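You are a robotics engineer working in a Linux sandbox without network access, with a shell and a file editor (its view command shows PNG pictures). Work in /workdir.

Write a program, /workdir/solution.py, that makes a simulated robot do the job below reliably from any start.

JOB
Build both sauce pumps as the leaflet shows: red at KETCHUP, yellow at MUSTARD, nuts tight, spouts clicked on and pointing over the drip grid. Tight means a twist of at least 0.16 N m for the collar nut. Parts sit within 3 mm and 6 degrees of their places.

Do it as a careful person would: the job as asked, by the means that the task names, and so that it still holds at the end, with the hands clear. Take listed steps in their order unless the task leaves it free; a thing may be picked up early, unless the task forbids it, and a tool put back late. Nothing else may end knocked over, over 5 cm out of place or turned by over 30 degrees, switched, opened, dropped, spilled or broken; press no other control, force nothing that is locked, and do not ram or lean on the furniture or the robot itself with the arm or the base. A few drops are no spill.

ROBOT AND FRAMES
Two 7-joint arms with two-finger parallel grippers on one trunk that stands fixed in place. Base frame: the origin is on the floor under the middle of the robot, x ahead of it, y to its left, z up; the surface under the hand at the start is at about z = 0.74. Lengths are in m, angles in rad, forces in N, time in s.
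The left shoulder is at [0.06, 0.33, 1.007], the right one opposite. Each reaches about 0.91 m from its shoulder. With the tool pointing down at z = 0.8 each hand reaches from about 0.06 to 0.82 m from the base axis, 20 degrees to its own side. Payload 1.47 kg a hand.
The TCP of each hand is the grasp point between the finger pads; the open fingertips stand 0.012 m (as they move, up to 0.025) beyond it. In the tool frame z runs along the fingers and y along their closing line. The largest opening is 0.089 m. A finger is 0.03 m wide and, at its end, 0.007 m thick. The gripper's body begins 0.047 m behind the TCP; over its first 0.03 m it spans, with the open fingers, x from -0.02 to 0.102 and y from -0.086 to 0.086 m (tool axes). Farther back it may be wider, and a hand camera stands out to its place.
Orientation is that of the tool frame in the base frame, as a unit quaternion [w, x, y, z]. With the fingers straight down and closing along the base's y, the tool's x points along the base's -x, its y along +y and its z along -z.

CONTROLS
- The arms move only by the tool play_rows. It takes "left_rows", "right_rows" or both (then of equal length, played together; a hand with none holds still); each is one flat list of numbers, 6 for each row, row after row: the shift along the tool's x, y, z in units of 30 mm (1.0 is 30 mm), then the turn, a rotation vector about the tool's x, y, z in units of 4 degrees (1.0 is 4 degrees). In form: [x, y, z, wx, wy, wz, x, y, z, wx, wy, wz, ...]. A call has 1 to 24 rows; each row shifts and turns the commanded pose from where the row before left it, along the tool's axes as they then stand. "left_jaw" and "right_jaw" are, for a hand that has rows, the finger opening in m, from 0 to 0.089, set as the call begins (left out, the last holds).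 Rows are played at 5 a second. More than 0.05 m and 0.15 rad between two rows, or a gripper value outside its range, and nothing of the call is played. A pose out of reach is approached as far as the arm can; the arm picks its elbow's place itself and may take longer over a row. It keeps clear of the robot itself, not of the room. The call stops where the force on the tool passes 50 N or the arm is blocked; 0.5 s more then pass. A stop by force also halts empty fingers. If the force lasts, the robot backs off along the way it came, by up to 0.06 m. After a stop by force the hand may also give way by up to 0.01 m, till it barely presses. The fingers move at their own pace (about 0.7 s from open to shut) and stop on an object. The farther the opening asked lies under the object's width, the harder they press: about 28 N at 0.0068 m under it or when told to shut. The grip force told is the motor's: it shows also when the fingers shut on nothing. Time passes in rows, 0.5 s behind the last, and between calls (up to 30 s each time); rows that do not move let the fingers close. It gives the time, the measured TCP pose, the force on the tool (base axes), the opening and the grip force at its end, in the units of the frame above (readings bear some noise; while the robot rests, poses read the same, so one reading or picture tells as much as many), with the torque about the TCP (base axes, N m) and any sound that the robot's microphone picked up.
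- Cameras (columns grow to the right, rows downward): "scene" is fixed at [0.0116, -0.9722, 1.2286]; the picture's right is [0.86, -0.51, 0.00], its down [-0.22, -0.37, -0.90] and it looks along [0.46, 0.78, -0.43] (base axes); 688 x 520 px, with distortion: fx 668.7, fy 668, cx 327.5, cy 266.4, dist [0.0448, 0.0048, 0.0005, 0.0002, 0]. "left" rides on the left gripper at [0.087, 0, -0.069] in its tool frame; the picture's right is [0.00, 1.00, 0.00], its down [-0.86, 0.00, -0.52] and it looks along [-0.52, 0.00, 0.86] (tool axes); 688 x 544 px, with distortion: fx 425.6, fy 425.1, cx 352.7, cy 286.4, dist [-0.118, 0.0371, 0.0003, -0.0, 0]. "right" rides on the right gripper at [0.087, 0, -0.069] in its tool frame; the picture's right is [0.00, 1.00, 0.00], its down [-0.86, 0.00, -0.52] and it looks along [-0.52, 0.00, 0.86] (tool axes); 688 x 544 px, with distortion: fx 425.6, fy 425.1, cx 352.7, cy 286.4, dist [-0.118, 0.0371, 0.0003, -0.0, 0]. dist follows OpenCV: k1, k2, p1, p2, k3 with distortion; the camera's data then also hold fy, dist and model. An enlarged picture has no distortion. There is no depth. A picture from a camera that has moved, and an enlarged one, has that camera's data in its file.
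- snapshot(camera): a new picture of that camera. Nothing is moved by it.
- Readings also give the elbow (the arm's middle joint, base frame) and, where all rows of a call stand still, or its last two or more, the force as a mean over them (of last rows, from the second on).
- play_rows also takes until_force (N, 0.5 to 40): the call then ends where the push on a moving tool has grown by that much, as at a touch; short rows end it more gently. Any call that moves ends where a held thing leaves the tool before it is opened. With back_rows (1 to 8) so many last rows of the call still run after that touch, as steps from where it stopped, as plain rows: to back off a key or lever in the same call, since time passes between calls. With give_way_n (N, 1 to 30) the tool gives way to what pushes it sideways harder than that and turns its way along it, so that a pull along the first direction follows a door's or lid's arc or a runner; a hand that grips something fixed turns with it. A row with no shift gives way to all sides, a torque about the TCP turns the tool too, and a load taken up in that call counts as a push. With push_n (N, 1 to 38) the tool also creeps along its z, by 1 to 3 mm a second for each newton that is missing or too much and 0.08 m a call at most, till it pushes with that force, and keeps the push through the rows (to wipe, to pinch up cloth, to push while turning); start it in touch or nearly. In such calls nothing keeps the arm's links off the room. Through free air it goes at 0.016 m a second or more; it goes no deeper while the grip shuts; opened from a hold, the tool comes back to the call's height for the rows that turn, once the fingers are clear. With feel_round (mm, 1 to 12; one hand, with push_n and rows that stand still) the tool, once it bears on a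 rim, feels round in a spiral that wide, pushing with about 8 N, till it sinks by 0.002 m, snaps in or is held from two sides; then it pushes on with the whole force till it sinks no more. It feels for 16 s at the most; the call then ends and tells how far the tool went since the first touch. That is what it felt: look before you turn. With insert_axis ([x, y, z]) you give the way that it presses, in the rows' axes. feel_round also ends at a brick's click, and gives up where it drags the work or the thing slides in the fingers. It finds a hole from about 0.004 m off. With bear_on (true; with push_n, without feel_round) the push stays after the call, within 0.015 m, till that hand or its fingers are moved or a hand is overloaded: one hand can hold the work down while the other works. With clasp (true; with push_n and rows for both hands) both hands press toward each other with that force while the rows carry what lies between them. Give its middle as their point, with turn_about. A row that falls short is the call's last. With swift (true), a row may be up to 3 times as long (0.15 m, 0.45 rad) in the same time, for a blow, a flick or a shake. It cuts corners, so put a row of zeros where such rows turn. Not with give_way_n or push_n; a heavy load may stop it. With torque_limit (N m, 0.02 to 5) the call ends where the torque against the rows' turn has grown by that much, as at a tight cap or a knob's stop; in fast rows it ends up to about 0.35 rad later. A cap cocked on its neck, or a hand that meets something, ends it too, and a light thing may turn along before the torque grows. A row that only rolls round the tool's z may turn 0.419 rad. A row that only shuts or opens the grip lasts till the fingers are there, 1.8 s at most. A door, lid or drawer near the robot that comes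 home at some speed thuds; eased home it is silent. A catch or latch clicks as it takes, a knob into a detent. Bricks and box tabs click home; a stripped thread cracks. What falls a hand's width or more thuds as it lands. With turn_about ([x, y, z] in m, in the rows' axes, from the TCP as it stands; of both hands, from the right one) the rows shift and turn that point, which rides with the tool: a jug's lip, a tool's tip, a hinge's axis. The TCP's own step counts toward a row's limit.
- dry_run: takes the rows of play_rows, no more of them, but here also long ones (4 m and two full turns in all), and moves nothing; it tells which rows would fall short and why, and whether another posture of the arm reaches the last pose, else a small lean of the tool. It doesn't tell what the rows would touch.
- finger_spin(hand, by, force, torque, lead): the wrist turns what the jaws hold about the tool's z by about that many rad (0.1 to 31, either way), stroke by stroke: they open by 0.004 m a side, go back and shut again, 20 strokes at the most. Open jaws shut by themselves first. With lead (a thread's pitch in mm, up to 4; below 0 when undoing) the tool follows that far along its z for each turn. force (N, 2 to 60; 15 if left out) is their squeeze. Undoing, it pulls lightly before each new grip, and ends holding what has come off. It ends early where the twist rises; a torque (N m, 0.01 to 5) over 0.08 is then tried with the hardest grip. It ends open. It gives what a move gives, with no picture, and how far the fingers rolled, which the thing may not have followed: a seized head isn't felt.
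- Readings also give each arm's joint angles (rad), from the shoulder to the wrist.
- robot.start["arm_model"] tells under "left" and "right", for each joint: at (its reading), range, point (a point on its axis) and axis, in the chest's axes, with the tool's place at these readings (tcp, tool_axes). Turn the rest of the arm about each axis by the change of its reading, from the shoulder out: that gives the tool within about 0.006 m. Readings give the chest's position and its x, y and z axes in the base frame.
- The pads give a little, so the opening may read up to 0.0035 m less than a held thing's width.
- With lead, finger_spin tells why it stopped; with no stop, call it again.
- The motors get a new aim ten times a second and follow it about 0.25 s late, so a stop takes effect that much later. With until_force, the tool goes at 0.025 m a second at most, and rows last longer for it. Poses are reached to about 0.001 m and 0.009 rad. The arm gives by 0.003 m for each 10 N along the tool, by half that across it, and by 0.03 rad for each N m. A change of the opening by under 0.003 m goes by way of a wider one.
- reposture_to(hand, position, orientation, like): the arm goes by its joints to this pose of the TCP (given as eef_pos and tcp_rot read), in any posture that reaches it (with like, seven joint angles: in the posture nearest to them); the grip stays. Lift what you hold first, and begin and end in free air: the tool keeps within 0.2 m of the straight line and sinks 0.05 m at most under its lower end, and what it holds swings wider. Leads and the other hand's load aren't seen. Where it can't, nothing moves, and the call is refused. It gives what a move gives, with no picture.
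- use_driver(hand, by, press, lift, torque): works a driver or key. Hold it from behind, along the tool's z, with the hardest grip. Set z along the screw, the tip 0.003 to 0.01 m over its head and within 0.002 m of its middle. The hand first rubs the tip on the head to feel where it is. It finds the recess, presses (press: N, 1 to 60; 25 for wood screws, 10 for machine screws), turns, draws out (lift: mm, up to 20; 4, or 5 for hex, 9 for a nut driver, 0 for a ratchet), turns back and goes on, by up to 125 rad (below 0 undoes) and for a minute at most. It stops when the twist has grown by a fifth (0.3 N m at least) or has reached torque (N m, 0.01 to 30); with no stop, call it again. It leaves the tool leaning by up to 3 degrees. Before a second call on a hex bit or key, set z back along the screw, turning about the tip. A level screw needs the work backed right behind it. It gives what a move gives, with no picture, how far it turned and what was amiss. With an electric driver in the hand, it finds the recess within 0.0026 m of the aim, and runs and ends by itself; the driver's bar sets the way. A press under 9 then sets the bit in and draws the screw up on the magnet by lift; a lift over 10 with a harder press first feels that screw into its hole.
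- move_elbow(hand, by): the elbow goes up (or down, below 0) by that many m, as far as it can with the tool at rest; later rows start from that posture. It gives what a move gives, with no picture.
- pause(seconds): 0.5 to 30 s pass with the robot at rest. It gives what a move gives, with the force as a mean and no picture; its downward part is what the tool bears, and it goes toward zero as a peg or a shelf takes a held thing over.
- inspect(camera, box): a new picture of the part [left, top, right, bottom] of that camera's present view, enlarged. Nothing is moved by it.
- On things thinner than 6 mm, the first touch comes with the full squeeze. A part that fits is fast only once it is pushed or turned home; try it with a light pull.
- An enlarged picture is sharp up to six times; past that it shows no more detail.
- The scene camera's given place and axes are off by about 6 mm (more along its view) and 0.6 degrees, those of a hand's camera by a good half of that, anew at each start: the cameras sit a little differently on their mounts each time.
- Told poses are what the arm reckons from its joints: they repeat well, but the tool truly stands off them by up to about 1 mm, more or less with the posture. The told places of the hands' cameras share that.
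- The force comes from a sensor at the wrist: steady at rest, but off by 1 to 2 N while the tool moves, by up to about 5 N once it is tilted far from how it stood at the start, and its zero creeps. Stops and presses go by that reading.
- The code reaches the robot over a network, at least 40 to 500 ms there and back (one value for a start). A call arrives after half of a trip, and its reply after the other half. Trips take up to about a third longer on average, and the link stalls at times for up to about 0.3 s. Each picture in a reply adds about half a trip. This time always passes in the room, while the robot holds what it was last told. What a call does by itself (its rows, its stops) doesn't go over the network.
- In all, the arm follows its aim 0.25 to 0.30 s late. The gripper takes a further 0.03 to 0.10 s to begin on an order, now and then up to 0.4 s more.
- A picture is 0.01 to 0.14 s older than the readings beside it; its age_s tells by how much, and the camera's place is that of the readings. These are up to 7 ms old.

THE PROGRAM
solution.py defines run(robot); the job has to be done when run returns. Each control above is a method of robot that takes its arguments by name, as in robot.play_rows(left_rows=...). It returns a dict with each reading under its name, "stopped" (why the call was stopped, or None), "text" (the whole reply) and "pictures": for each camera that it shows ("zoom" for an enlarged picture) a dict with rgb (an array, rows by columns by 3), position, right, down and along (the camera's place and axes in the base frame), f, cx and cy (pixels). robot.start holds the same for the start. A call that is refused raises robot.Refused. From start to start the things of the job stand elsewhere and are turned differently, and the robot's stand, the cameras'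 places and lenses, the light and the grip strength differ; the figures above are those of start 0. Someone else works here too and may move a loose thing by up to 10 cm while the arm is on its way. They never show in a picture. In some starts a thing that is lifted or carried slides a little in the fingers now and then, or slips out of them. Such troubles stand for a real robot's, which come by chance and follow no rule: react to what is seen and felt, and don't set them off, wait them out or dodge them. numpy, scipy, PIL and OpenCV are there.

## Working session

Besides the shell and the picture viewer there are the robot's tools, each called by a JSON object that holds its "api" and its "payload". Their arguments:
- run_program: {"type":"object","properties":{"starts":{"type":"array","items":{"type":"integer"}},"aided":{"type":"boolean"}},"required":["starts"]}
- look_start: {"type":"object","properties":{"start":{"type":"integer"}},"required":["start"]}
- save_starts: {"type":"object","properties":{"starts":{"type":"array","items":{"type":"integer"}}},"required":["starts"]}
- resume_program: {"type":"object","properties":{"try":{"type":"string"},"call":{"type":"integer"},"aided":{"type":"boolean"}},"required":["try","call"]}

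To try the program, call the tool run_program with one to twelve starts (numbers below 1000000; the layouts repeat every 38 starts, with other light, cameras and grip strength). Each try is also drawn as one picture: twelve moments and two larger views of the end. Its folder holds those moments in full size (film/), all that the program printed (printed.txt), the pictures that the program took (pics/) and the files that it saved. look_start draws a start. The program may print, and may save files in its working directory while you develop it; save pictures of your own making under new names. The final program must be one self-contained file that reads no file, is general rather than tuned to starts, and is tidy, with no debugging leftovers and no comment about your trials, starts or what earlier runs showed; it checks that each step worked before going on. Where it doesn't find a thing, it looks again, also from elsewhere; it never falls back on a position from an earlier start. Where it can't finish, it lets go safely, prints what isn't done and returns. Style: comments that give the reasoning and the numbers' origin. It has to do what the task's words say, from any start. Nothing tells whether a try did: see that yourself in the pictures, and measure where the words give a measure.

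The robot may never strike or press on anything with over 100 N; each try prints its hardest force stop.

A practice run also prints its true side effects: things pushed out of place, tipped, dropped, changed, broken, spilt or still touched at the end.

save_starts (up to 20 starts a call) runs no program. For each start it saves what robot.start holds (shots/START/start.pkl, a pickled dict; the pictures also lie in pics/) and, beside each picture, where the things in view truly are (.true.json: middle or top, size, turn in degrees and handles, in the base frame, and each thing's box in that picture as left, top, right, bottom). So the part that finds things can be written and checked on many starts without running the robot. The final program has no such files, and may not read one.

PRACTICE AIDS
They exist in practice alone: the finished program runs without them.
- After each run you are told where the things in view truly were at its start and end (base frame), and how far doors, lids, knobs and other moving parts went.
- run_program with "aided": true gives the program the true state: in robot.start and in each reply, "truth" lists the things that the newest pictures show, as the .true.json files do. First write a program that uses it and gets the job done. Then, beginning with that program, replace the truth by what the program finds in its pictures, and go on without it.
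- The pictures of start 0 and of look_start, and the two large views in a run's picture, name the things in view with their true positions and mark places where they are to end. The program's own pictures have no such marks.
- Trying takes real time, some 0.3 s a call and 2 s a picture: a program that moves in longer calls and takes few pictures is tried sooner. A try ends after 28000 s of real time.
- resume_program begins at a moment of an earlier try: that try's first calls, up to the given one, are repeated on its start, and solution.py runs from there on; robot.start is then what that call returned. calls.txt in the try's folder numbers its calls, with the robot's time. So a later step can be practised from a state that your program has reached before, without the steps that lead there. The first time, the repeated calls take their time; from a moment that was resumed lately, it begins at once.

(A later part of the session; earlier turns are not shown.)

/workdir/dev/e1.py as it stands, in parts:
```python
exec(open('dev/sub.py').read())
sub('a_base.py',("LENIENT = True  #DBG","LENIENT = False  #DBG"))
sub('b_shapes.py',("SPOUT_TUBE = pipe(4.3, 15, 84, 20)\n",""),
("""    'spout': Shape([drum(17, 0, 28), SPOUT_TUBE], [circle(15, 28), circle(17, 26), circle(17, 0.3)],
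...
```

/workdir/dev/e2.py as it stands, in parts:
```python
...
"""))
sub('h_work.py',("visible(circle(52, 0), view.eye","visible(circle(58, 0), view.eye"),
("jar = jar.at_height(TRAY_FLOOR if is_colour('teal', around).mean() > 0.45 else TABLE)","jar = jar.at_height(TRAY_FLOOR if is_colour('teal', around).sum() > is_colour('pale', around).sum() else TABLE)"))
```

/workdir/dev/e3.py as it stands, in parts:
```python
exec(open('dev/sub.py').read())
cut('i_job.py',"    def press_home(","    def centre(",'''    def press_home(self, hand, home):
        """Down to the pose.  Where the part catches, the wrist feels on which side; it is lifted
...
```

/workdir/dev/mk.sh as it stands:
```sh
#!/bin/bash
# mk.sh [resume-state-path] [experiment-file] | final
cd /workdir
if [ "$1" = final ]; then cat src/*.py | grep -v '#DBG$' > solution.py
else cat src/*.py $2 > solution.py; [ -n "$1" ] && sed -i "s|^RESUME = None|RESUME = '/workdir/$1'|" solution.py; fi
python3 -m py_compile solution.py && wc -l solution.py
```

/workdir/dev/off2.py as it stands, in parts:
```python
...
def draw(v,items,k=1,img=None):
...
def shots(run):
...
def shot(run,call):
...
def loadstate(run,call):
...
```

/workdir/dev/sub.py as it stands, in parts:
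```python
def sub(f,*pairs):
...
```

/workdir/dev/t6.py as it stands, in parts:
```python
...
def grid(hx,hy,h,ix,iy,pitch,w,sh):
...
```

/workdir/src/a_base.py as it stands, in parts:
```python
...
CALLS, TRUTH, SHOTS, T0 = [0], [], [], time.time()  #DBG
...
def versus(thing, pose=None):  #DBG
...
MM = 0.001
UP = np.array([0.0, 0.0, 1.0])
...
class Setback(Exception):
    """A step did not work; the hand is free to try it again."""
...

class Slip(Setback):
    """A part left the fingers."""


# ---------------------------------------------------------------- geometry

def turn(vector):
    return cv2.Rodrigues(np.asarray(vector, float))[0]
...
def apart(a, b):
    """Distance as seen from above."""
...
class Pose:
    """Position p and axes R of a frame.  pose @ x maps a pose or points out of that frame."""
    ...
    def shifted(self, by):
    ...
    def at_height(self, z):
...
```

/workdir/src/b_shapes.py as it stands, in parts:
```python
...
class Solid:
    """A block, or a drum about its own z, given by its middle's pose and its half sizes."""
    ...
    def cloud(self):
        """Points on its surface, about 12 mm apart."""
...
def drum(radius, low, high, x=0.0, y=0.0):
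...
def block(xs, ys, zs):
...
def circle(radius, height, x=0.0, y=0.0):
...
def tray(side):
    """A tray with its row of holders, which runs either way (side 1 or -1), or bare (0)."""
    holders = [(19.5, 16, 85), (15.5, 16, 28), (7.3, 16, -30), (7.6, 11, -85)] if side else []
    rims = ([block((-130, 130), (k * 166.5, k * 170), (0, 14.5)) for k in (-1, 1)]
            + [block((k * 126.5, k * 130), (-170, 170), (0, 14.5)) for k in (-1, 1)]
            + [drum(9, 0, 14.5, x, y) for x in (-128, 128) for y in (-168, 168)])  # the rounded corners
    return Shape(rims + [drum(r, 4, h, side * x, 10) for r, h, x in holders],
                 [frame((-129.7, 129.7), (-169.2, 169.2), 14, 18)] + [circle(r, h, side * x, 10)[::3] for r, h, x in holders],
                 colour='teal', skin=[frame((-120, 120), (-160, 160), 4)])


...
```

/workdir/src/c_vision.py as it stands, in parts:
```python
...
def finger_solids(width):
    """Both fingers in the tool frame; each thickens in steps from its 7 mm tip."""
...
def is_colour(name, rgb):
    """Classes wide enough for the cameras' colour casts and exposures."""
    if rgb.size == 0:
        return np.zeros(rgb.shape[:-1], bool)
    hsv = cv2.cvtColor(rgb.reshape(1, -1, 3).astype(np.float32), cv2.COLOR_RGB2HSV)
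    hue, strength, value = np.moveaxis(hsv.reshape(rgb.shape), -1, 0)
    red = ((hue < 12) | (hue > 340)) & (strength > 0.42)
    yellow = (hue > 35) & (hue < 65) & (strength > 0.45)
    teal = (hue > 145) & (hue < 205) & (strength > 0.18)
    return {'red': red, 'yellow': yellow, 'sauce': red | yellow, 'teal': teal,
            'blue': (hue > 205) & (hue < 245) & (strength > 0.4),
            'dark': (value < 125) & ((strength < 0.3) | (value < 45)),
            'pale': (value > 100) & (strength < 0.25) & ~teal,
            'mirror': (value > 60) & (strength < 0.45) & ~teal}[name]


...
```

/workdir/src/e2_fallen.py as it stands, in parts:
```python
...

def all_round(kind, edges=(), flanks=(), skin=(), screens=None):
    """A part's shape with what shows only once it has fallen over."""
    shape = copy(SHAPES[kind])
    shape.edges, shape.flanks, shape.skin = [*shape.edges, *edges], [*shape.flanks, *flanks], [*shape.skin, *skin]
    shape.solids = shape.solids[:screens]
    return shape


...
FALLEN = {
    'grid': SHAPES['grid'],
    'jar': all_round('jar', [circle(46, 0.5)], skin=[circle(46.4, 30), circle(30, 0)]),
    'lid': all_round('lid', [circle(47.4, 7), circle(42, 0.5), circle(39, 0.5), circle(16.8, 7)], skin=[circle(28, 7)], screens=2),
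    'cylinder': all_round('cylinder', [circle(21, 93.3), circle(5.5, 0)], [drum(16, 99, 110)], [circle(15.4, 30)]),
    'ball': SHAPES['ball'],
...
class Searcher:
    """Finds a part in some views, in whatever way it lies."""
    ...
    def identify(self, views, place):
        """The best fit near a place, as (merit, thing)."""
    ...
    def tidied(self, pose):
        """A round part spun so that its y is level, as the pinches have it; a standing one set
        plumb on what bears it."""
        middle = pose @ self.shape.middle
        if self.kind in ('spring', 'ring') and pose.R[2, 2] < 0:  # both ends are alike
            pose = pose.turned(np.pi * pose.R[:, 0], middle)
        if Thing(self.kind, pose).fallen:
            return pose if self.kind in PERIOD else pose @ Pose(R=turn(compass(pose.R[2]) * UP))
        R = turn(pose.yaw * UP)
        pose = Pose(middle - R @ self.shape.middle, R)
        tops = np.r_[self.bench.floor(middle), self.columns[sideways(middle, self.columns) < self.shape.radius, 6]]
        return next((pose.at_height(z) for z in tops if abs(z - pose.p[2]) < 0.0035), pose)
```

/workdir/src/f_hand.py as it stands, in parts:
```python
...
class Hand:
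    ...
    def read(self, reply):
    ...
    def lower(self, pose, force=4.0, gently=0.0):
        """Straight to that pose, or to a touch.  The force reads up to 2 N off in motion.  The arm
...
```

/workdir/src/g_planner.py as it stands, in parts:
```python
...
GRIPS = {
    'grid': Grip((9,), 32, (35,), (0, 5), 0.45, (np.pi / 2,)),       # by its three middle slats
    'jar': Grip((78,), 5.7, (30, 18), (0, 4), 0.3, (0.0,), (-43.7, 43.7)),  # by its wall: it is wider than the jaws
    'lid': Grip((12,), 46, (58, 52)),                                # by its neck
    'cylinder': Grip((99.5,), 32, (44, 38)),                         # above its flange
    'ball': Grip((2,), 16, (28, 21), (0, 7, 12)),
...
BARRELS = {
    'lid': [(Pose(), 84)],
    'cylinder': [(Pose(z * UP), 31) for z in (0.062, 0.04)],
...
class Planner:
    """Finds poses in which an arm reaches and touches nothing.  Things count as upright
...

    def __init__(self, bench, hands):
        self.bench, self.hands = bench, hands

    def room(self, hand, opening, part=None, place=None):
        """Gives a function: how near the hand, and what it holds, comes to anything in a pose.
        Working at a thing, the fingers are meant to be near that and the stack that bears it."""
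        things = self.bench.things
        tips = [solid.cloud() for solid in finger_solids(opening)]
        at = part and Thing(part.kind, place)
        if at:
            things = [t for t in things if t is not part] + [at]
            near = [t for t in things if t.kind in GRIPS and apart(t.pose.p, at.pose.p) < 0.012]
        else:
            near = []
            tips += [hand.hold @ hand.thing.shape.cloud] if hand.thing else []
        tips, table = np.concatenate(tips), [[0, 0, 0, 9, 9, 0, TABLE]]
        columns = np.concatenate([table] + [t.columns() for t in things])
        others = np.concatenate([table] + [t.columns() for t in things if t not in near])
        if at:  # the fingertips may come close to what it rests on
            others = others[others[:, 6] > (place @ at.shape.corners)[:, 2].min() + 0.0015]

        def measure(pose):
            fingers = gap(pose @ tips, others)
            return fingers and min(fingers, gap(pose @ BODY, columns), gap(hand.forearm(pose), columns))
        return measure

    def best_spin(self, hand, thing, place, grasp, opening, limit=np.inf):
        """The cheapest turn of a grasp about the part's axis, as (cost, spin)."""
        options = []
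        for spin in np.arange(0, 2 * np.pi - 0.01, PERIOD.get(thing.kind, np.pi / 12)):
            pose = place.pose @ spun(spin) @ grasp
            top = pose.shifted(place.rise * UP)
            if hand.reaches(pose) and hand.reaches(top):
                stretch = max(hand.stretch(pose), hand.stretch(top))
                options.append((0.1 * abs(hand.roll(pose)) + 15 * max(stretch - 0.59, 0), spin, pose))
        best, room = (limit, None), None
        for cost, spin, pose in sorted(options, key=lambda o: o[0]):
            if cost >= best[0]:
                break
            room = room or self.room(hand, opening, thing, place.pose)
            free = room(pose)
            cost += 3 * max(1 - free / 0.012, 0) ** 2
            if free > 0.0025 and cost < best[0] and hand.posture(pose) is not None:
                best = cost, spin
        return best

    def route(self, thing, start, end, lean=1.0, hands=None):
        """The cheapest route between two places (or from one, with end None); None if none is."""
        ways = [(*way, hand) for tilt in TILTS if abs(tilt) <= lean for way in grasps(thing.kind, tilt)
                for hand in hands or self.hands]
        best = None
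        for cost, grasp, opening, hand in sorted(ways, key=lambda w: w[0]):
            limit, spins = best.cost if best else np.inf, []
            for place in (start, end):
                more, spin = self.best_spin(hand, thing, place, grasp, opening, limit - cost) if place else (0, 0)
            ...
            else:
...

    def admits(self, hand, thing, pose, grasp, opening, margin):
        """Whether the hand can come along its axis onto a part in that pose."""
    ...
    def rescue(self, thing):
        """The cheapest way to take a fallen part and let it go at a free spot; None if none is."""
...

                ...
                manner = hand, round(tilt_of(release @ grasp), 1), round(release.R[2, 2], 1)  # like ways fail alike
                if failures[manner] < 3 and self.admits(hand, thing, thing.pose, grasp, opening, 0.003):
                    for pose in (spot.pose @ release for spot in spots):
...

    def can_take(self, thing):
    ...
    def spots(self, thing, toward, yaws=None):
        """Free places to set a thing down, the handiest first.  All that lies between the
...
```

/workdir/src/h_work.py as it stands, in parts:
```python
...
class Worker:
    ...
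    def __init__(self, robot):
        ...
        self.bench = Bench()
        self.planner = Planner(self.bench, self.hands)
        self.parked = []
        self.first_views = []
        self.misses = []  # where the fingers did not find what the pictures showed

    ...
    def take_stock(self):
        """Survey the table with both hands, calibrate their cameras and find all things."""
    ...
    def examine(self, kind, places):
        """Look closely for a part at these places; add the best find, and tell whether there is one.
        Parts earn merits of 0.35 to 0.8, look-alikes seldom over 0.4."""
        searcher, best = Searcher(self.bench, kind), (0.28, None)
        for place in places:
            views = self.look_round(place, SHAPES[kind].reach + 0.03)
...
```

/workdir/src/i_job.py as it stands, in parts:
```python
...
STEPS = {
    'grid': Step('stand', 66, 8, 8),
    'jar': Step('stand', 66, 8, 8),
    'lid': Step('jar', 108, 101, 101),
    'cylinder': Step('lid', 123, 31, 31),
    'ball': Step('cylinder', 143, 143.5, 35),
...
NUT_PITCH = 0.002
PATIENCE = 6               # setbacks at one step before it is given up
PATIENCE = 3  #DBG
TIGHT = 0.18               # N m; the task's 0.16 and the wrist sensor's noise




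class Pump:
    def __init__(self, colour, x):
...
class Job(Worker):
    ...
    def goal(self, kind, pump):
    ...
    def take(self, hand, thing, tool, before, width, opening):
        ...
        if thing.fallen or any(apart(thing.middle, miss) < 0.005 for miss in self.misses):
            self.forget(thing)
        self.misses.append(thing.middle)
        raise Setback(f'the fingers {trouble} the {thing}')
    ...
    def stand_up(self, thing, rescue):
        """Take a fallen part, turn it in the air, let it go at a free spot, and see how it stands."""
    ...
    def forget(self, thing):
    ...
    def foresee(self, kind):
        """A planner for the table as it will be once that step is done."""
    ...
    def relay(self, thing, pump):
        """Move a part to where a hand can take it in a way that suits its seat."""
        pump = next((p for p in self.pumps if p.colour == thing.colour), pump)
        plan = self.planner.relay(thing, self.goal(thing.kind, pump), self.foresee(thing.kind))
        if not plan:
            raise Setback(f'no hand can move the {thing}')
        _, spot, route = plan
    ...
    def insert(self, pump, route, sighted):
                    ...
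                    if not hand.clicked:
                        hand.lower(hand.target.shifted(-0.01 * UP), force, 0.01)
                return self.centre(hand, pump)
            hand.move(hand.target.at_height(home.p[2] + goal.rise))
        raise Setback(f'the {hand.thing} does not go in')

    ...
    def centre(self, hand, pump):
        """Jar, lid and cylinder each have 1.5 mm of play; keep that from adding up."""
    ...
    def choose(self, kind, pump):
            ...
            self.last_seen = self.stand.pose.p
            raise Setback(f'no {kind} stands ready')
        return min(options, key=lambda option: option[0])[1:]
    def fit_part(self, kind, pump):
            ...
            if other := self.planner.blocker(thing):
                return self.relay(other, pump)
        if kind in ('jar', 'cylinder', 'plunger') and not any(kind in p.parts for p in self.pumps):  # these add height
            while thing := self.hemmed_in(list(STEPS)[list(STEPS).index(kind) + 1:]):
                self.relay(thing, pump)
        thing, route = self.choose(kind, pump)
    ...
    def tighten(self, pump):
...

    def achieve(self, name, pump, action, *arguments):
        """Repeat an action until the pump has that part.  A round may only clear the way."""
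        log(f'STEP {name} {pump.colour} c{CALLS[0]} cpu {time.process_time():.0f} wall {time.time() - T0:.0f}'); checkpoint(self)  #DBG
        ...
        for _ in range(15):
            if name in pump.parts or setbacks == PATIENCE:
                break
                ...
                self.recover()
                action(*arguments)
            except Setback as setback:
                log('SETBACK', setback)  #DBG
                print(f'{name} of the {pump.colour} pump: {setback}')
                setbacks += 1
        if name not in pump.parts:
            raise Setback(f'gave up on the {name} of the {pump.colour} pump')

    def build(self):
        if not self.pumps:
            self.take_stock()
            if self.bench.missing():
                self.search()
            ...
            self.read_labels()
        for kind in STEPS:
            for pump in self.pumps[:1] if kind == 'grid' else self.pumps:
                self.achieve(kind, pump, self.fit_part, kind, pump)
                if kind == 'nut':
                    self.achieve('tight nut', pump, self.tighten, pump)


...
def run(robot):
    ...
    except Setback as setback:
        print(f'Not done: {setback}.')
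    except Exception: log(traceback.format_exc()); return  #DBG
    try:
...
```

```bash
cd /workdir; sed -n '/examined ball c528/,/SETBACK no hand/p' runs/036_start5/log.txt | cut -c1-220 | head -60; python3 - <<'E'
exec(open('/workdir/dev/off2.py').read())
for c,s in shots('036_start5').items():
    for t in s['truth']:
        if 'yellow-tipped' in t['name'] and c>350: print(c,t['centre'],t.get('tilt'),end='; ')
E
```

```text
  examined ball c528 0.09 ball [569.4 -136.0 848.0 y0.0 t0.0] 1.00 TRUTH [ 9.6 84.   3. ] y12 t7
ROUTE ball [521.7 -335.9 744.0 y11.1 t0.0] right [12.0 0.0 27.4 y0.0 t0.0] cost 1.55 opening 0.028
    c529 820.0 r play rows=7 [418.1 -145.4 953.4 y28.4 t0.0] w88.4 f [-0.3 -0.3 -0.2] mz0.01 q3=-0.0 q7=-0.0
  measure cylinder c531 share 0.89 pale [456.7 -124.3 771.0 y13.4 t0.0] moved [-0.8 -1.3  0. ] TRUTH [1.3 1.3 0.3] y53 t0
    c533 825.2 r repo  [521.8 -335.2 889.7 y-33.7 t0.2] w88.4 f [-0.3  0.3 -0.2] mz0.01 q3=0.0 q7=0.6
    c534 827.2 r play rows=3 [521.8 -336.3 830.2 y-33.7 t0.2] w88.4 f [-0.2  0.  -0.1] mz-0.01 q3=0.0 q7=0.6
  measure ball c536 share 0.99 mirror [522.3 -335.7 744.0 y11.1 t0.0] moved [ 0.6  0.2 -0. ] TRUTH [ 1.7 -0.3 -0. ] y106 t140
    c538 830.8 r play rows=2 jaw=0.028 [532.2 -342.4 795.0 y-33.9 t0.2] w28.4 f [-0.1  0.1 -0.1] mz-0.01 q3=0.0 q7=0.6
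    c539 832.6 r play rows=6 force=4.0 [532.3 -342.6 771.7 y-33.9 t0.1] w28.4 f [-0.2 -0.1 -0.4] mz0.00 q3=0.0 q7=0.6
    c540 834.3 r play rows=4 jaw=0.0 [532.2 -342.6 771.7 y-33.9 t0.1] w16.0 f [-0.4 -0.1  0.2] mz-0.03 q3=0.0 q7=0.6
    c541 835.4 r play rows=2 [532.3 -342.5 806.6 y-33.9 t0.3] w16.0 f [-0.4  0.5 -3.6] mz-0.01 q3=0.0 q7=0.6
    c542 836.7 r play rows=3 [532.7 -342.8 852.1 y-33.9 t0.2] w16.0 f [ 0.   0.2 -0.4] mz0.00 q3=0.0 q7=0.6
    c543 837.9 r repo  [518.3 -224.5 851.4 y-2.9 t0.0] w16.0 f [-0.8  0.2 -0.8] mz0.00 q3=-0.0 q7=0.3
    c544 839.5 r play rows=4 [518.5 -224.4 941.3 y-2.7 t0.4] w16.0 f [-0.2  0.  -0.5] mz0.00 q3=0.0 q7=0.3
    c545 840.6 r repo  [467.1 -118.3 941.8 y28.2 t0.1] w16.0 f [-0.3  0.4 -0.6] mz0.00 q3=0.1 q7=-0.0
    c546 841.7 r play rows=2 [467.1 -118.1 924.8 y28.0 t0.1] w16.0 f [-0.3 -0.2 -0.3] mz0.00 q3=0.1 q7=-0.0
  above [456.5 -123.8 897.1 y28.1 t0.2] TRUTH [1.5 0.8 0.9] y167 t140
    c547 843.2 r play rows=4 [467.1 -118.2 924.8 y28.0 t0.1] w16.0 f [-0.2  0.1 -0.5] mz0.00 q3=0.1 q7=-0.0
    c548 846.8 r play rows=15 force=3.0 [467.9 -118.4 910.8 y28.0 t0.1] w16.0 f [-0.1  0.1 -0.3] mz0.00 q3=0.1 q7=-0.0
  depth left -0.4 after 0 [0.6 0.2]
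    c549 848.5 r play rows=4 jaw=0.028 [467.9 -118.3 910.9 y28.5 t0.1] w28.0 f [ 0.   0.1 -0.1] mz0.00 q3=0.1 q7=-0.0 heard: thud
    c550 849.6 r play rows=2 [467.5 -119.0 937.2 y28.5 t0.1] w28.0 f [-0.3  0.2 -0.5] mz-0.01 q3=0.1 q7=-0.0
    c551 851.4 r play rows=6 [422.4 -142.6 949.0 y27.1 t31.2] w28.0 f [0.1 0.1 0. ] mz0.01 q3=0.0 q7=-0.0
  bore c553 glint 8.80 disc 2.48 mottling 0.08
STEP ball yellow c554 cpu 133 wall 1105
SETBACK no hand can move the ball
351 [0.544, -0.459, 0.794] 0; 356 [0.544, -0.459, 0.794] 0; 371 [0.544, -0.459, 0.794] 0; 374 [0.544, -0.459, 0.794] 0; 377 [0.544, -0.459, 0.794] 0; 380 [0.544, -0.459, 0.794] 0; 383 [0.544, -0.459, 0.794] 0; 386 [0.544, -0.459, 0.794] 0; 389 [0.544, -0.459, 0.794] 0; 392 [0.544, -0.459, 0.794] 0; 397 [0.544, -0.459, 0.794] 0; 400 [0.544, -0.459, 0.794] 0; 403 [0.544, -0.459, 0.794] 0; 406 [0.544, -0.459, 0.794] 0; 409 [0.544, -0.459, 0.794] 0; 412 [0.544, -0.459, 0.794] 0; 415 [0.544, -0.459, 0.794] 0; 418 [0.544, -0.459, 0.794] 0; 421 [0.544, -0.459, 0.794] 0; 425 [0.544, -0.459, 0.794] 0; 429 [0.544, -0.459, 0.794] 0; 434 [0.544, -0.459, 0.794] 0; 438 [0.544, -0.459, 0.794] 0; 442 [0.544, -0.459, 0.794] 0; 446 [0.544, -0.459, 0.794] 0; 450 [0.544, -0.459, 0.794] 0; 454 [0.544, -0.459, 0.794] 0; 458 [0.544, -0.459, 0.794] 0; 462 [0.544, -0.459, 0.794] 0; 466 [0.544, -0.459, 0.794] 0; 470 [0.544, -0.459, 0.794] 0; 474 [0.544, -0.459, 0.794] 0; 478 [0.544, -0.459, 0.794] 0; 483 [0.544, -0.459, 0.794] 0; 487 [0.544, -0.459, 0.794] 0; 491 [0.544, -0.459, 0.794] 0; 495 [0.544, -0.459, 0.794] 0; 499 [0.544, -0.459, 0.794] 0; 503 [0.544, -0.459, 0.794] 0; 507 [0.544, -0.459, 0.794] 0; 511 [0.544, -0.459, 0.794] 0; 515 [0.544, -0.459, 0.794] 0; 519 [0.544, -0.459, 0.794] 0; 523 [0.544, -0.459, 0.794] 0; 527 [0.544, -0.459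, 0.794] 0; 531 [0.544, -0.459, 0.794] 0; 536 [0.544, -0.459, 0.794] 0; 553 [0.573, -0.478, 0.755] 96; 
```

```bash
cd /workdir; ls runs/036_start5/film; grep -n -E "^ *(5(2[89]|[345][0-9]))[ :.]" runs/036_start5/calls.txt | cut -c1-200 | head -30; python3 - <<'E'
exec(open('/workdir/dev/off2.py').read())
ims=[shot('036_start5',c).rgb for c in (531,536,553)]
fs=sorted(glob.glob('runs/036_start5/film/*.png'))
a=[cv2.imread(f) for f in fs[-3:]]
cv2.imwrite('v/a.png',np.hstack(a))
E
```

```text
00_0s.png
01_26s.png
02_67s.png
03_95s.png
04_166s.png
05_207s.png
06_292s.png
07_361s.png
08_502s.png
09_620s.png
10_822s.png
11_886s.png
528:528 813.7 s pause
529:529 820.0 s play_rows
530:530 821.1 s pause
531:531 821.3 s inspect
532:532 822.5 s pause
533:533 825.2 s reposture_to
534:534 827.2 s play_rows
535:535 828.4 s pause
536:536 828.5 s inspect
537:537 829.7 s pause
538:538 830.8 s play_rows
539:539 832.6 s play_rows
540:540 834.3 s play_rows
541:541 835.4 s play_rows
542:542 836.7 s play_rows
543:543 837.9 s reposture_to
544:544 839.5 s play_rows
545:545 840.6 s reposture_to
546:546 841.7 s play_rows
547:547 843.2 s play_rows
548:548 846.8 s play_rows
549:549 848.5 s play_rows
550:550 849.6 s play_rows
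551:551 851.4 s play_rows
552:552 852.5 s pause
553:553 852.7 s inspect
554:554 853.9 s pause
555:555 886.3 s reposture_to
```

View /workdir/v/a.png

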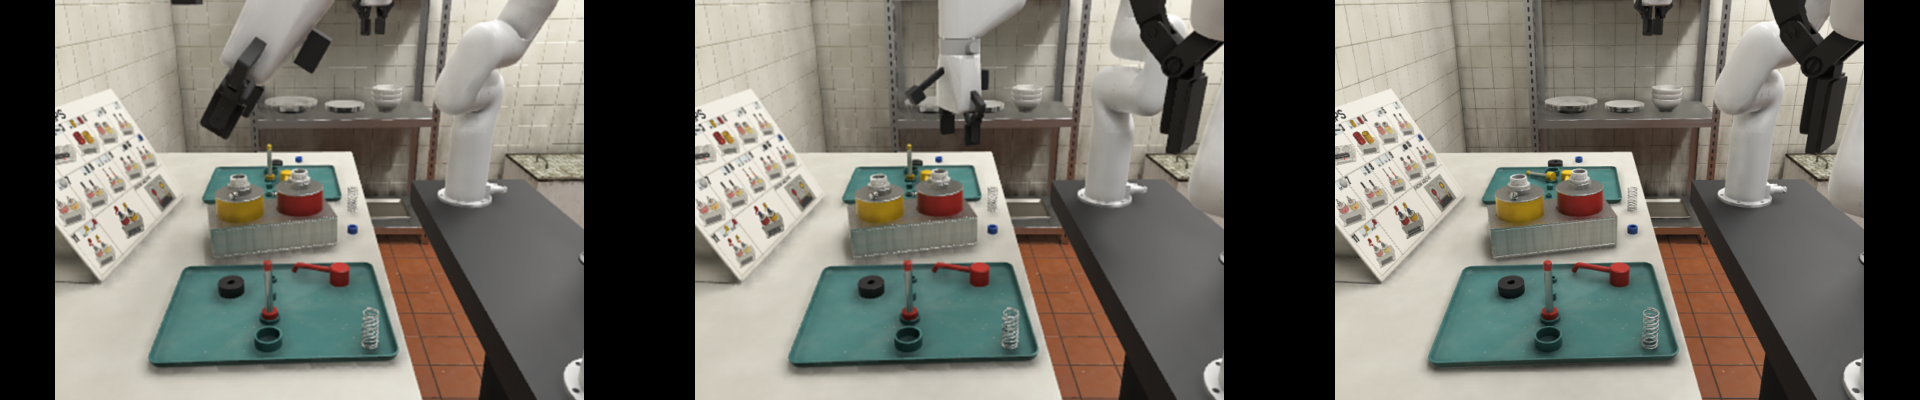

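```bash
cd /workdir; cat dev/sub.py; cp -r src src_bak_0600; python3 - <<'E'
exec(open('dev/sub.py').read())
sub('b_shapes.py',
("""    rims = ([block((-130, 130), (k * 166.5, k * 170), (0, 14.5)) for k in (-1, 1)]
            + [block((k * 126.5, k * 130), (-170, 170), (0, 14.5)) for k in (-1, 1)]
            + [drum(9, 0, 14.5, x, y) for x in (-128, 128) for y in (-168, 168)])  # the rounded corners
""","""    rims = ([block((-118, 118), (k * 166.5, k * 170), (0, 14.5)) for k in (-1, 1)]
            + [block((k * 126.5, k * 130), (-158, 158), (0, 14.5)) for k in (-1, 1)]
            + [Solid(Pose(np.array([i * 122.7, j * 162.7, 7.25]) * MM, turn(i * j * np.pi / 4 * UP)),
                     np.array([2.2, 8.5, 7.25]) * MM, False) for i in (-1, 1) for j in (-1, 1)])  # the rounded corners
"""))
sub('c_vision.py',
("""            'mirror': (value > 60) & (strength < 0.45) & ~teal}[name]""",
"""            'steel': (value > 45) & (strength < 0.3),  # a face that stands steep mirrors the tray, but paler
            'mirror': (value > 60) & (strength < 0.45) & ~teal}[name]"""))
sub('e2_fallen.py',
("""def all_round(kind, edges=(), flanks=(), skin=(), screens=None):""","""def all_round(kind, edges=(), flanks=(), skin=(), screens=None, colour=None):"""),
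("""    shape.solids = shape.solids[:screens]
""","""    shape.solids, shape.colour = shape.solids[:screens], colour or shape.colour
"""),
("""circle(16.8, 7)], skin=[circle(28, 7)], screens=2),""","""circle(16.8, 7)],
                     skin=[circle(28, 7)], screens=2, colour='steel'),"""),
("""        return next((pose.at_height(z) for z in tops if abs(z - pose.p[2]) < 0.0035), pose)""",
"""        return pose.at_height(max(tops[np.abs(tops - pose.p[2]) < 0.004], default=pose.p[2]))"""))
sub('g_planner.py',
("""    'lid': [(Pose(), 84)],""","""    'lid': [(Pose(), 84), (Pose(0.016 * UP), 46)],"""),
("""    def __init__(self, bench, hands):
        self.bench, self.hands = bench, hands
""","""    def __init__(self, bench, hands, margin=0.0025):
        self.bench, self.hands, self.margin = bench, hands, margin
"""),
("""            near = [t for t in things if t.kind in GRIPS and apart(t.pose.p, at.pose.p) < 0.012]
""","""            near = [t for t in things if t.kind in GRIPS and apart(t.pose.p, at.pose.p) < 0.012]
            tips += [solid.cloud() for solid in finger_solids(opening - 0.012)[::4]]  # they must shut on nothing else
"""),
("""at.shape.corners)[:, 2].min() + 0.0015]""","""at.shape.corners)[:, 2].min() + 0.0022]"""),
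("""if free > 0.0025 and cost""","""if free > self.margin and cost"""),
("""self.admits(hand, thing, thing.pose, grasp, opening, 0.003)""","""self.admits(hand, thing, thing.pose, grasp, opening, self.margin)"""),
("""        best = None
        for count, spot in enumerate(self.spots(thing, end.pose.p)):
""","""        best = None
        for count, spot in enumerate(self.spots(thing, end.pose.p) if self.can_take(thing) else ()):
"""))
sub('h_work.py',
("""        self.planner = Planner(self.bench, self.hands)
""","""        self.planner = Planner(self.bench, self.hands)
        self.close_planner = Planner(self.bench, self.hands, 0.0)  # the last resort; the force guard makes it safe
"""),
("""        Parts earn merits of 0.35 to 0.8, look-alikes seldom over 0.4.\"\"\"
        searcher, best = Searcher(self.bench, kind), (0.28, None)
""","""        Parts earn merits of 0.35 to 0.8, the large ones more; look-alikes seldom over 0.4.\"\"\"
        searcher, best = Searcher(self.bench, kind), (0.43 if kind in ('grid', 'jar', 'lid') else 0.28, None)
"""))
sub('i_job.py',
("""        plan = self.planner.relay(thing, self.goal(thing.kind, pump), self.foresee(thing.kind))
""","""        later = self.goal(thing.kind, pump), self.foresee(thing.kind)
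        plan = self.planner.relay(thing, *later) or self.close_planner.relay(thing, *later)
"""),
("""                return self.relay(other, pump)
        if kind in""","""                return self.relay(other, pump)
            if rescue := self.close_planner.rescue(thing):
                return self.stand_up(thing, rescue)
        if kind in"""))
E
python3 dev/t33.py 036_start12 991 ring | tail -9; cat dev/t28.py
```

```text
def sub(f,*pairs):
    f='/workdir/src/'+f; s=open(f).read()
    for a,b in pairs:
        assert a in s,(f,a)
        s=s.replace(a,b)
    open(f,'w').write(s)
def cut(f,a,b,new):
    f='/workdir/src/'+f; s=open(f).read(); i=s.index(a); j=s.index(b,i) if b else len(s)
    open(f,'w').write(s[:i]+new+s[j:])
 relay (np.float64(0.5266264601610324), [590.0 -480.0 744.0 y0.0 t0.0]) 3.591095209121704
ring [337.1 -1.6 740.0 y-0.0 t0.0]
 take (np.float64(0.8652076545166554), 'right', [-11.0 0.0 27.4 y0.0 t0.0], 0.034) 0.2917602062225342
 direct red (np.float64(0.8765559995138921), 'right', [-11.0 0.0 27.4 y0.0 t0.0], 0.034) 0.6269676685333252
 at goal red (np.float64(0.01109220604619936), 'right', [0.0 0.0 27.4 y0.0 t0.0], 0.034) 0.7212615013122559
 direct yellow (np.float64(0.8739957974878414), 'right', [-11.0 0.0 27.4 y0.0 t0.0], 0.034) 1.0601582527160645
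 at goal yellow (np.float64(0.008628736830786866), 'right', [0.0 0.0 27.4 y0.0 t0.0], 0.034) 1.138587474822998
 blocker red spout
 relay (np.float64(0.8908648236218387), [370.0 -120.0 740.0 y0.0 t0.0]) 7.314597129821777
__name__='x'; exec(open('/workdir/dev/t27.py').read())
def truth_for(g,kind):
    T=[t for x in g for t in x['truth'] if {'lid':'pump lid','ring':'portion'}.get(kind,kind) in t['name'] and apart(np.array(t['centre']),g[0]['place'])<0.03]
    return T[0] if T else None
def cases(spec):
    for a in spec:
        s,i=a.split(':'); run='035_start'+s; g=examines(run)[int(i)]; kind=g[0]['kind']
        job=loadstate(run,state_after(run,g[-1]['call'])); views=[shot(run,x['call']) for x in g]
        yield a,job,views,kind,g[0]['place'],truth_for(g,kind)
def err(thing,t):
    if not thing or not t: return ''
    return f"err {((t['centre']-thing.middle)*1e3).round(1)} tilt {np.degrees(np.arccos(thing.pose.R[2,2])):.0f}/{t.get('tilt',0)}"
if sys.argv[1]=='list':
    for s in (0,1,2,3,5,6): print(s,[(i,g[0]['kind'],len(g)) for i,g in enumerate(examines(f'035_start{s}'))])
elif sys.argv[1]=='id':
    ims=[]
    for a,job,views,kind,place,t in cases(sys.argv[2:]):
        t0=time.time(); ag,thing=Searcher(job.bench,kind).identify(views,place)
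        print(a,kind,f'{ag:.2f}',err(thing,t),f'{time.time()-t0:.0f}s',flush=True)
        for v in views[::2][:2]: ims.append(crop(v,[(FALLEN[kind],thing.pose)] if thing else [],thing.middle if thing else place,SHAPES[kind].reach+0.008,200))
    while len(ims)%6: ims.append(ims[0]*0)
    cv2.imwrite('v/a.png',np.vstack([np.hstack(ims[i:i+6]) for i in range(0,len(ims),6)])[...,::-1])
elif sys.argv[1]=='false':
    for a,job,views,kind,place,t in cases(sys.argv[2:]):
        out=[]
        for k in ('cylinder','spring','plunger','nut','ring','spout','lid','ball'):
            if k!=kind: ag,thing=Searcher(job.bench,k).identify(views,place); out.append(f'{k} {ag:.2f}')
        print(a,kind,'|',*out,flush=True)
```

```bash
cd /workdir; cat > dev/t34.py <<'E'
exec(open('/workdir/dev/off2.py').read())
# run statecall kind call call ... : identify from these close-ups, then plan
run,st,kind=sys.argv[1],int(sys.argv[2]),sys.argv[3]
job=loadstate(run,st); views=[shot(run,int(c)) for c in sys.argv[4:]]; place=views[0].s['place']
t0=time.time(); m,thing=Searcher(job.bench,kind).identify(views,place); TRUTH[:]=views[0].s['truth']
print(m,thing and (thing.pose,versus(thing)),time.time()-t0)
if thing:
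    job.bench.things.append(thing)
    cv2.imwrite('v/a.png',np.hstack([cv2.resize(draw(v,[(FALLEN[kind],thing.pose)]),None,fx=.5,fy=.5,interpolation=cv2.INTER_AREA) for v in views])[...,::-1])
    for p in (job.planner,job.close_planner):
        r=p.can_take(thing); print(r and (r.hand.side,r.grasp,r.opening),time.time()-t0)
E
python3 dev/t34.py 036_start3 554 lid 541 545 549 553; python3 dev/t34.py 036_start5 479 ball 466 470 474 478
```

```text
0.5723987816578641 ([689.3 34.8 781.9 y-98.1 t72.8], 'TRUTH [0.2 0.8 0.9] y-64 t73') 4.905475854873657
  rescue lid cost 1.08 left w46/58 tool [694.2 69.8 801.2 y81.9 t29.8] -> [723.6 136.5 805.7 y-60.0 t5.7] part [714.8 151.6 769.4 y120.0 t37.2]
('left', [8.0 -0.0 39.5 y180.0 t43.0], 0.058) 6.351016044616699
  rescue lid cost 1.08 left w46/58 tool [694.2 69.8 801.2 y81.9 t29.8] -> [723.6 136.5 805.7 y-60.0 t5.7] part [714.8 151.6 769.4 y120.0 t37.2]
('left', [8.0 -0.0 39.5 y180.0 t43.0], 0.058) 7.545310974121094
0.43536595780090737 ([577.9 -52.0 851.0 y0.0 t0.0], 'TRUTH [ 1.1  0.  -0. ] y12 t7') 0.5613291263580322
('right', [7.0 0.0 27.4 y0.0 t0.0], 0.028) 0.7419042587280273
('right', [7.0 0.0 27.4 y0.0 t0.0], 0.028) 0.8987288475036621
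```

```bash
cd /workdir; grep -h -B3 -A3 "snap" runs/036_start8/log.txt runs/036_start14/log.txt | cut -c1-200 | head -50; for f in runs/03[456]*/log.txt; do echo $f $(grep -c "snap" $f) $(grep -c "STEP spout" $f); done
```

```text
    c1355 2218.5 l play rows=24 force=3.0 [593.4 87.5 954.6 y0.8 t0.4] w34.0 f [1.2 0.3 1.1] mz0.03 q3=0.0 q7=0.4
    c1356 2220.2 l play rows=9 force=3.0 [593.5 87.4 952.4 y0.8 t0.3] w34.0 f [1.4 0.7 2.6] mz0.03 q3=0.0 q7=0.4 stopped in row 5 (left hand): the force on the tool changed by as much as was asked; th
  depth left 1.0 after 0 [ 0.4 -0.3]
    c1357 2223.0 l play rows=11 force=10.0 [594.2 87.7 951.5 y0.9 t0.5] w34.0 f [1.  0.4 2.2] mz0.03 q3=0.0 q7=0.4 heard: snap stopped in row 11 (left hand): the force on the tool changed by as much a
    c1358 2225.3 l play rows=4 force=3.0 [592.3 87.7 951.6 y0.9 t0.6] w34.0 f [1.5 0.4 3.5] mz0.03 q3=0.0 q7=0.4
    c1359 2227.4 l play rows=4 jaw=0.046 [592.3 87.7 950.1 y0.9 t0.6] w46.0 f [1.1 0.2 1.3] mz0.04 q3=0.0 q7=0.4
    c1360 2228.4 l play rows=2 [591.7 87.0 985.9 y0.9 t0.6] w46.0 f [1.1 0.  1.8] mz0.04 q3=0.0 q7=0.4
--
  above [594.2 -32.4 945.9 y-179.5 t0.4] 
    c1391 2271.1 r play rows=4 [593.8 -32.6 977.2 y0.5 t0.3] w34.0 f [ 1.2 -0.3 -0.6] mz0.01 q3=0.0 q7=0.5
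    c1392 2276.6 r play rows=24 force=3.0 [593.6 -32.6 953.0 y0.5 t0.2] w34.0 f [ 1.2  0.  -0.5] mz0.01 q3=0.0 q7=0.5
    c1393 2278.2 r play rows=9 force=3.0 [593.9 -32.5 951.4 y0.5 t0.1] w34.0 f [ 1.3 -0.1 -1. ] mz0.00 q3=0.0 q7=0.5 heard: snap stopped in row 5 (right hand): the force on the tool changed by as much
  depth left 0.1 after 0 [-0.1 -0.3]
    c1394 2279.8 r play rows=4 jaw=0.046 [593.8 -32.6 951.8 y0.5 t0.1] w46.0 f [ 1.1  0.  -0.3] mz0.01 q3=0.0 q7=0.5
    c1395 2281.7 r play rows=2 [594.2 -31.5 987.2 y0.5 t0.1] w46.0 f [ 1.1  0.3 -0.2] mz0.01 q3=0.0 q7=0.5
--
  above [625.3 11.1 945.8 y-177.2 t0.2] TRUTH [-0.8 -0.5  1.2] y-87 t0
    c1285 2446.4 l play rows=4 [625.7 11.1 976.8 y2.6 t0.0] w34.0 f [-1.3 -0.6 -0.8] mz0.02 q3=0.0 q7=0.6
    c1286 2452.1 l play rows=24 force=3.0 [626.3 10.9 953.2 y2.6 t0.0] w34.0 f [-1.5 -0.6 -0.5] mz0.02 q3=0.0 q7=0.6
    c1287 2454.3 l play rows=9 force=3.0 [626.5 10.6 950.4 y2.5 t0.0] w34.0 f [-1.4 -0.5 -0.9] mz0.02 q3=0.0 q7=0.6 heard: snap stopped in row 6 (left hand): the force on the tool changed by as much a
  depth left -0.6 after 0 [ 0.3 -0.5]
    c1288 2456.2 l play rows=5 force=3.0 [624.9 13.6 951.3 y2.6 t0.3] w34.0 f [-1.1 -1.  -1. ] mz0.02 q3=0.0 q7=0.6
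    c1289 2458.2 l play rows=4 jaw=0.046 [624.9 13.5 951.0 y2.5 t0.5] w46.0 f [-1.2 -0.4 -0.2] mz0.02 q3=0.0 q7=0.6
--
  above [633.3 -105.6 946.0 y-177.2 t0.3] TRUTH [ -9.8 119.2 -26. ] y-87 t0
    c1320 2510.0 r play rows=4 [633.2 -105.5 977.3 y2.7 t0.2] w34.0 f [-0.2  1.1 -0.8] mz-0.01 q3=0.0 q7=0.3
    c1321 2515.8 r play rows=24 force=3.0 [633.4 -105.7 952.9 y2.7 t0.2] w34.0 f [ 0.   0.8 -0.6] mz0.00 q3=0.0 q7=0.3
    c1322 2517.9 r play rows=9 force=3.0 [633.7 -105.3 951.2 y2.7 t0.3] w34.0 f [-0.1  1.1  0.2] mz0.00 q3=0.0 q7=0.3 heard: snap stopped in row 6 (right hand): the force on the tool changed by as muc
  depth left -0.1 after 0 [0.6 0.3]
    c1323 2519.8 r play rows=5 force=3.0 [630.3 -107.1 951.3 y2.7 t0.3] w34.0 f [ 0.8  1.4 -0.3] mz0.00 q3=0.0 q7=0.3
    c1324 2521.8 r play rows=4 jaw=0.046 [630.3 -107.1 951.2 y2.7 t0.3] w46.0 f [-0.4  0.9 -0.5] mz-0.01 q3=0.0 q7=0.3
runs/034_start13/log.txt 0 0
runs/034_start2/log.txt 0 0
runs/034_start9/log.txt 0 0
runs/035_start0/log.txt 0 0
runs/035_start1/log.txt 0 0
runs/035_start2/log.txt 0 0
runs/035_start3/log.txt 0 0
runs/035_start5/log.txt 0 0
runs/035_start6/log.txt 0 0
runs/036_start10/log.txt 0 0
runs/036_start12/log.txt 0 0
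runs/036_start14/log.txt 2 2
runs/036_start15/log.txt 0 0
runs/036_start3/log.txt 0 0
runs/036_start5/log.txt 0 0
runs/036_start8/log.txt 2 2
```

```bash
cd /workdir; grep -h -E "depth left|caught|stir" runs/03[456]*/log.txt | awk '{print $1, ($1=="depth"? $5 : "")}' | sort | uniq -c; grep -h "  seat" runs/036_start{8,14,12}/log.txt | cut -c1-100; grep -h "off the well" runs/03[456]*/log.txt
```

```text
     90 caught 
     61 depth 0
     10 depth 1
      1 depth 2
      1 depth 3
      2 depth 4
      1 depth 5
     48 stir 
  seat True [-0.3  0.2 -0. ] well [-89.  -60.9] 0.0
  seat True [ 1.3 -0.2 -0. ] well [ 1.3 -0.2] 0.0
  seat True [-0.  0. -0.] well [-0.  0.] 0.0
  seat True [-1.3 -0.3  0. ] well [-0.3  0.8] 0.0
  seat True [ 0.3 -0.  -0. ] well [0.5 0.2] 0.0
  seat False [0. 0. 0.] well [-0.2  0.7] 0.0
  seat False [0. 0. 0.] well [-0.2  0.7] 0.0
  seat True [ 0.6 -0.1 -0. ] well [0.3 0.7] 0.0
  seat True [0.3 0.4 0. ] well [0.7 0.5] 0.0
  seat True [-0.9 -0.5  0. ] well [0.2 0.2] 0.0
  seat True [-0.5 -0.2  0. ] well [-0.4 -0.1] 0.0
  seat True [ 0.2  0.  -0. ] well [0.3 0.6] 0.0
  seat True [ 0.  -0.2 -0. ] well [-0.  -1.7] 0.0
  seat True [-0.4 -0.4 -0. ] well [ 1.  -0.3] 0.0
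  seat True [0.4 0.3 0. ] well [2.1 0.9] 0.0
  seat True [-1.4 -0.3 -0. ] well [-0.  -0.1] -0.0
  seat True [ 0.1 -0.7 -0. ] well [ 1.1 -0.2] 0.4
  seat True [-0.2  0.2 -0. ] well [-86.7 -64.1] 0.0
  seat True [-0.3 -0.4  0. ] well [-0.3 -0.4] 0.0
  seat True [-0.8 -0.3  0. ] well [-0.8 -0.3] 0.0
  seat True [ 0.7 -0.7 -0. ] well [ 0.7 -1.6] 0.0
  seat True [ 0.1 -0.3  0. ] well [-0.7 -0.6] 0.0
  seat True [-0.1  0.6  0. ] well [ 0.7 -0.9] 0.0
  seat True [0.7 0.5 0. ] well [0.1 0. ] 0.0
  seat True [-0.2 -0.4  0. ] well [-0.9 -1.2] 0.0
  seat True [0.2 0.3 0. ] well [-0.3  0.5] 0.0
  seat True [-0.2  0.4  0. ] well [-1.3 -0.8] 0.0
  seat True [0.3 0.3 0. ] well [0.2 0.9] 0.0
  seat True [ 0.6 -0.3 -0. ] well [ 1.  -2.4] 0.0
  seat True [1.  0.7 0. ] well [2.8 0.8] 0.0
  seat True [-0.7  2.3 -0. ] well [0.3 0. ] 0.2
  seat True [-3.2 -1.5  0. ] well [-0.9 -0.7] -0.5
  seat True [-0.2 -0.2  0. ] well [ 77.3 -75. ] 0.1
  seat False [0. 0. 0.] well [0. 0.] 0.0
  seat False [0. 0. 0.] well [0. 0.] 0.0
  seat True [ 0.4  0.3 -0. ] well [0.4 0.3] 0.0
  seat True [0.8 0.6 0. ] well [0.8 0.6] 0.0
  seat True [ 0.3 -0.1 -0. ] well [ 0.6 -0.4] 0.0
  seat True [ 0.1 -0.7 -0. ] well [ 0.8 -0.2] 0.0
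  seat True [0.6 0.1 0. ] well [ 1.  -0.4] 0.0
  seat True [-0.3 -0.   0. ] well [ 0.6 -0.2] 0.0
  seat True [0.  0.1 0. ] well [ 0.1 -0.1] 0.0
  seat True [-0.4 -0.5  0. ] well [ 0.4 -1.2] 0.0
  seat True [0.  0.1 0. ] well [-0.3  0.4] 0.0
  seat True [ 0.1  0.  -0. ] well [ 0.2 -1.2] 0.0
  off the well [  1.8  -1.7 129.5]
  off the well [  1.6  -0.6 129.5]
  off the well [  0.5  -2.  129.5]
  off the well [  2.1   0.3 129.5]
  off the well [  1.5  -1.8 129.5]
  off the well [  1.4   0.3 129.5]
```

```bash
cd /workdir; for f in runs/03[456]*/log.txt; do awk -v f=$f '/^STEP/{k=$2} /caught/{c++; l=l" "$2} /stir/{s++} /depth left/{if(c+s>0) print f,k,"caught",c,l,"stir",s,"|",$0; c=0;s=0;l=""} /SETBACK|SEARCH/{if(c+s>0) print f,k,"caught",c,l,"stir",s,"FAILED",$0; c=0;s=0;l=""}' $f; done | cut -c6-220
```

```text
034_start13/log.txt  caught 36  32.2 31.9 32.0 32.0 31.9 32.2 31.8 32.2 32.0 32.1 32.1 32.0 31.9 32.1 32.2 32.0 32.0 32.0 32.2 32.1 32.0 32.2 32.1 32.1 32.1 32.2 32.2 32.3 32.1 32.3 32.0 32.1 32.1 32.1 32.1 32.1 sti
034_start13/log.txt  caught 36  32.2 32.3 32.1 32.2 32.0 32.2 32.1 32.4 32.0 32.0 31.9 32.2 32.0 32.2 32.1 32.1 32.1 32.0 32.0 32.2 32.1 32.1 31.9 31.9 32.0 32.2 32.0 32.0 32.3 32.0 32.0 32.1 32.4 32.3 32.1 32.1 sti
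034_start2/log.txt  caught 1  90.1 stir 35 FAILED SETBACK the cylinder does not go in
034_start2/log.txt  caught 0  stir 2 FAILED SETBACK the left arm refused a move: row 1 steps farther than a row can; nothing moved
034_start9/log.txt  caught 1  6.0 stir 0 |   depth left -0.1 after 1 [ 0.4 -1. ]
034_start9/log.txt  caught 0  stir 1 |   depth left 0.0 after 1 [-0.3  0.7]
036_start12/log.txt lid caught 1  4.6 stir 0 |   depth left -0.2 after 1 [-1.5  0.4]
036_start12/log.txt cylinder caught 0  stir 2 |   depth left 0.3 after 2 [0.3 0.2]
036_start14/log.txt jar caught 1  54.0 stir 0 |   depth left -0.0 after 1 [1.2 0.6]
036_start14/log.txt cylinder caught 0  stir 1 |   depth left -0.3 after 1 [0.4 0.2]
036_start14/log.txt cylinder caught 0  stir 3 |   depth left 0.1 after 3 [ 0.6 -0.3]
036_start14/log.txt ring caught 5  40.3 40.3 40.4 40.4 40.6 stir 0 |   depth left -2.2 after 5 [-2.2 -1.2]
036_start15/log.txt jar caught 1  53.8 stir 0 |   depth left -0.1 after 1 [-0.2  0.9]
036_start15/log.txt cylinder caught 0  stir 1 |   depth left -0.1 after 1 [0.4 0.4]
036_start3/log.txt jar caught 4  54.3 53.8 53.2 52.6 stir 0 |   depth left 0.3 after 4 [0.6 1.3]
036_start5/log.txt cylinder caught 0  stir 1 |   depth left -0.4 after 1 [0.1 0.1]
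036_start5/log.txt cylinder caught 0  stir 1 |   depth left -0.2 after 1 [0.  0.4]
036_start8/log.txt cylinder caught 0  stir 1 |   depth left -0.1 after 1 [-0.1 -0.5]
036_start8/log.txt spring caught 4  32.0 31.9 32.1 32.1 stir 0 |   depth left -0.9 after 4 [-1. -1.]
```

```bash
cd /workdir; python3 - <<'E'
exec(open('dev/sub.py').read())
sub('a_base.py',
("""class Slip(Setback):
    \"\"\"A part left the fingers.\"\"\"
""","""class Slip(Setback):
    \"\"\"A part left the fingers.\"\"\"


class Impasse(Setback):
    \"\"\"A part is lost or out of reach; only a new look at the table can help.\"\"\"
"""))
sub('i_job.py',
("""PATIENCE = 6               # setbacks at one step before it is given up
PATIENCE = 3  #DBG
TIGHT = 0.18               # N m; the task's 0.16 and the wrist sensor's noise




""","""PATIENCE = 7               # setbacks at one step before it is given up; an impasse counts as three
TIGHT = 0.18               # N m; the task's 0.16 and the wrist sensor's noise


"""),
("""            raise Setback(f'no hand can move the {thing}')""","""            self.forget(thing)
            raise Impasse(f'no hand can move the {thing}')"""),
("""            raise Setback(f'no {kind} stands ready')""","""            raise Impasse(f'no {kind} stands ready')"""),
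("""                        hand.lower(hand.target.shifted(-0.01 * UP), force, 0.01)
                return self.centre(hand, pump)
""","""                        hand.lower(hand.target.shifted(-0.01 * UP), force, 0.01)
                if hand.clicked or kind != 'spout':
                    return self.centre(hand, pump)
"""),
("""setbacks == PATIENCE:""","""setbacks >= PATIENCE:"""),
("""                setbacks += 1
""","""                setbacks += 3 if isinstance(setback, Impasse) else 1
"""),
("""    def build(self):
        if not self.pumps:
            self.take_stock()
""","""    def steps(self):
        \"\"\"The leaflet's steps as (name, pump).  The pumps share the grid.\"\"\"
        for kind in STEPS:
            for pump in self.pumps[:1] if kind == 'grid' else self.pumps:
                yield from [(kind, pump)] + [('tight nut', pump)] * (kind == 'nut')

    def build(self):
        if not self.pumps:
            self.take_stock()
"""),
("""        for kind in STEPS:
            for pump in self.pumps[:1] if kind == 'grid' else self.pumps:
                self.achieve(kind, pump, self.fit_part, kind, pump)
                if kind == 'nut':
                    self.achieve('tight nut', pump, self.tighten, pump)
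""","""        for name, pump in self.steps():
            self.achieve(name, pump)
"""),
("""    def achieve(self, name, pump, action, *arguments):
        \"\"\"Repeat an action until the pump has that part.  A round may only clear the way.\"\"\"""",
"""    def achieve(self, name, pump):
        \"\"\"Repeat a step until the pump has that part.  A round may only clear the way.\"\"\""""),
("""                action(*arguments)
""","""                if name in STEPS:
                    self.fit_part(name, pump)
                else:
                    self.tighten(pump)
"""),
("""        print(f'Not done: {setback}.')
""","""        undone = [f'{name} ({pump.colour} pump)' for name, pump in job.steps() if name not in pump.parts]
        print(f'Stopped: {setback}.  Not done: {", ".join(undone) or "everything"}.')
"""))
E
dev/mk.sh
```

```text
2346 solution.py
```

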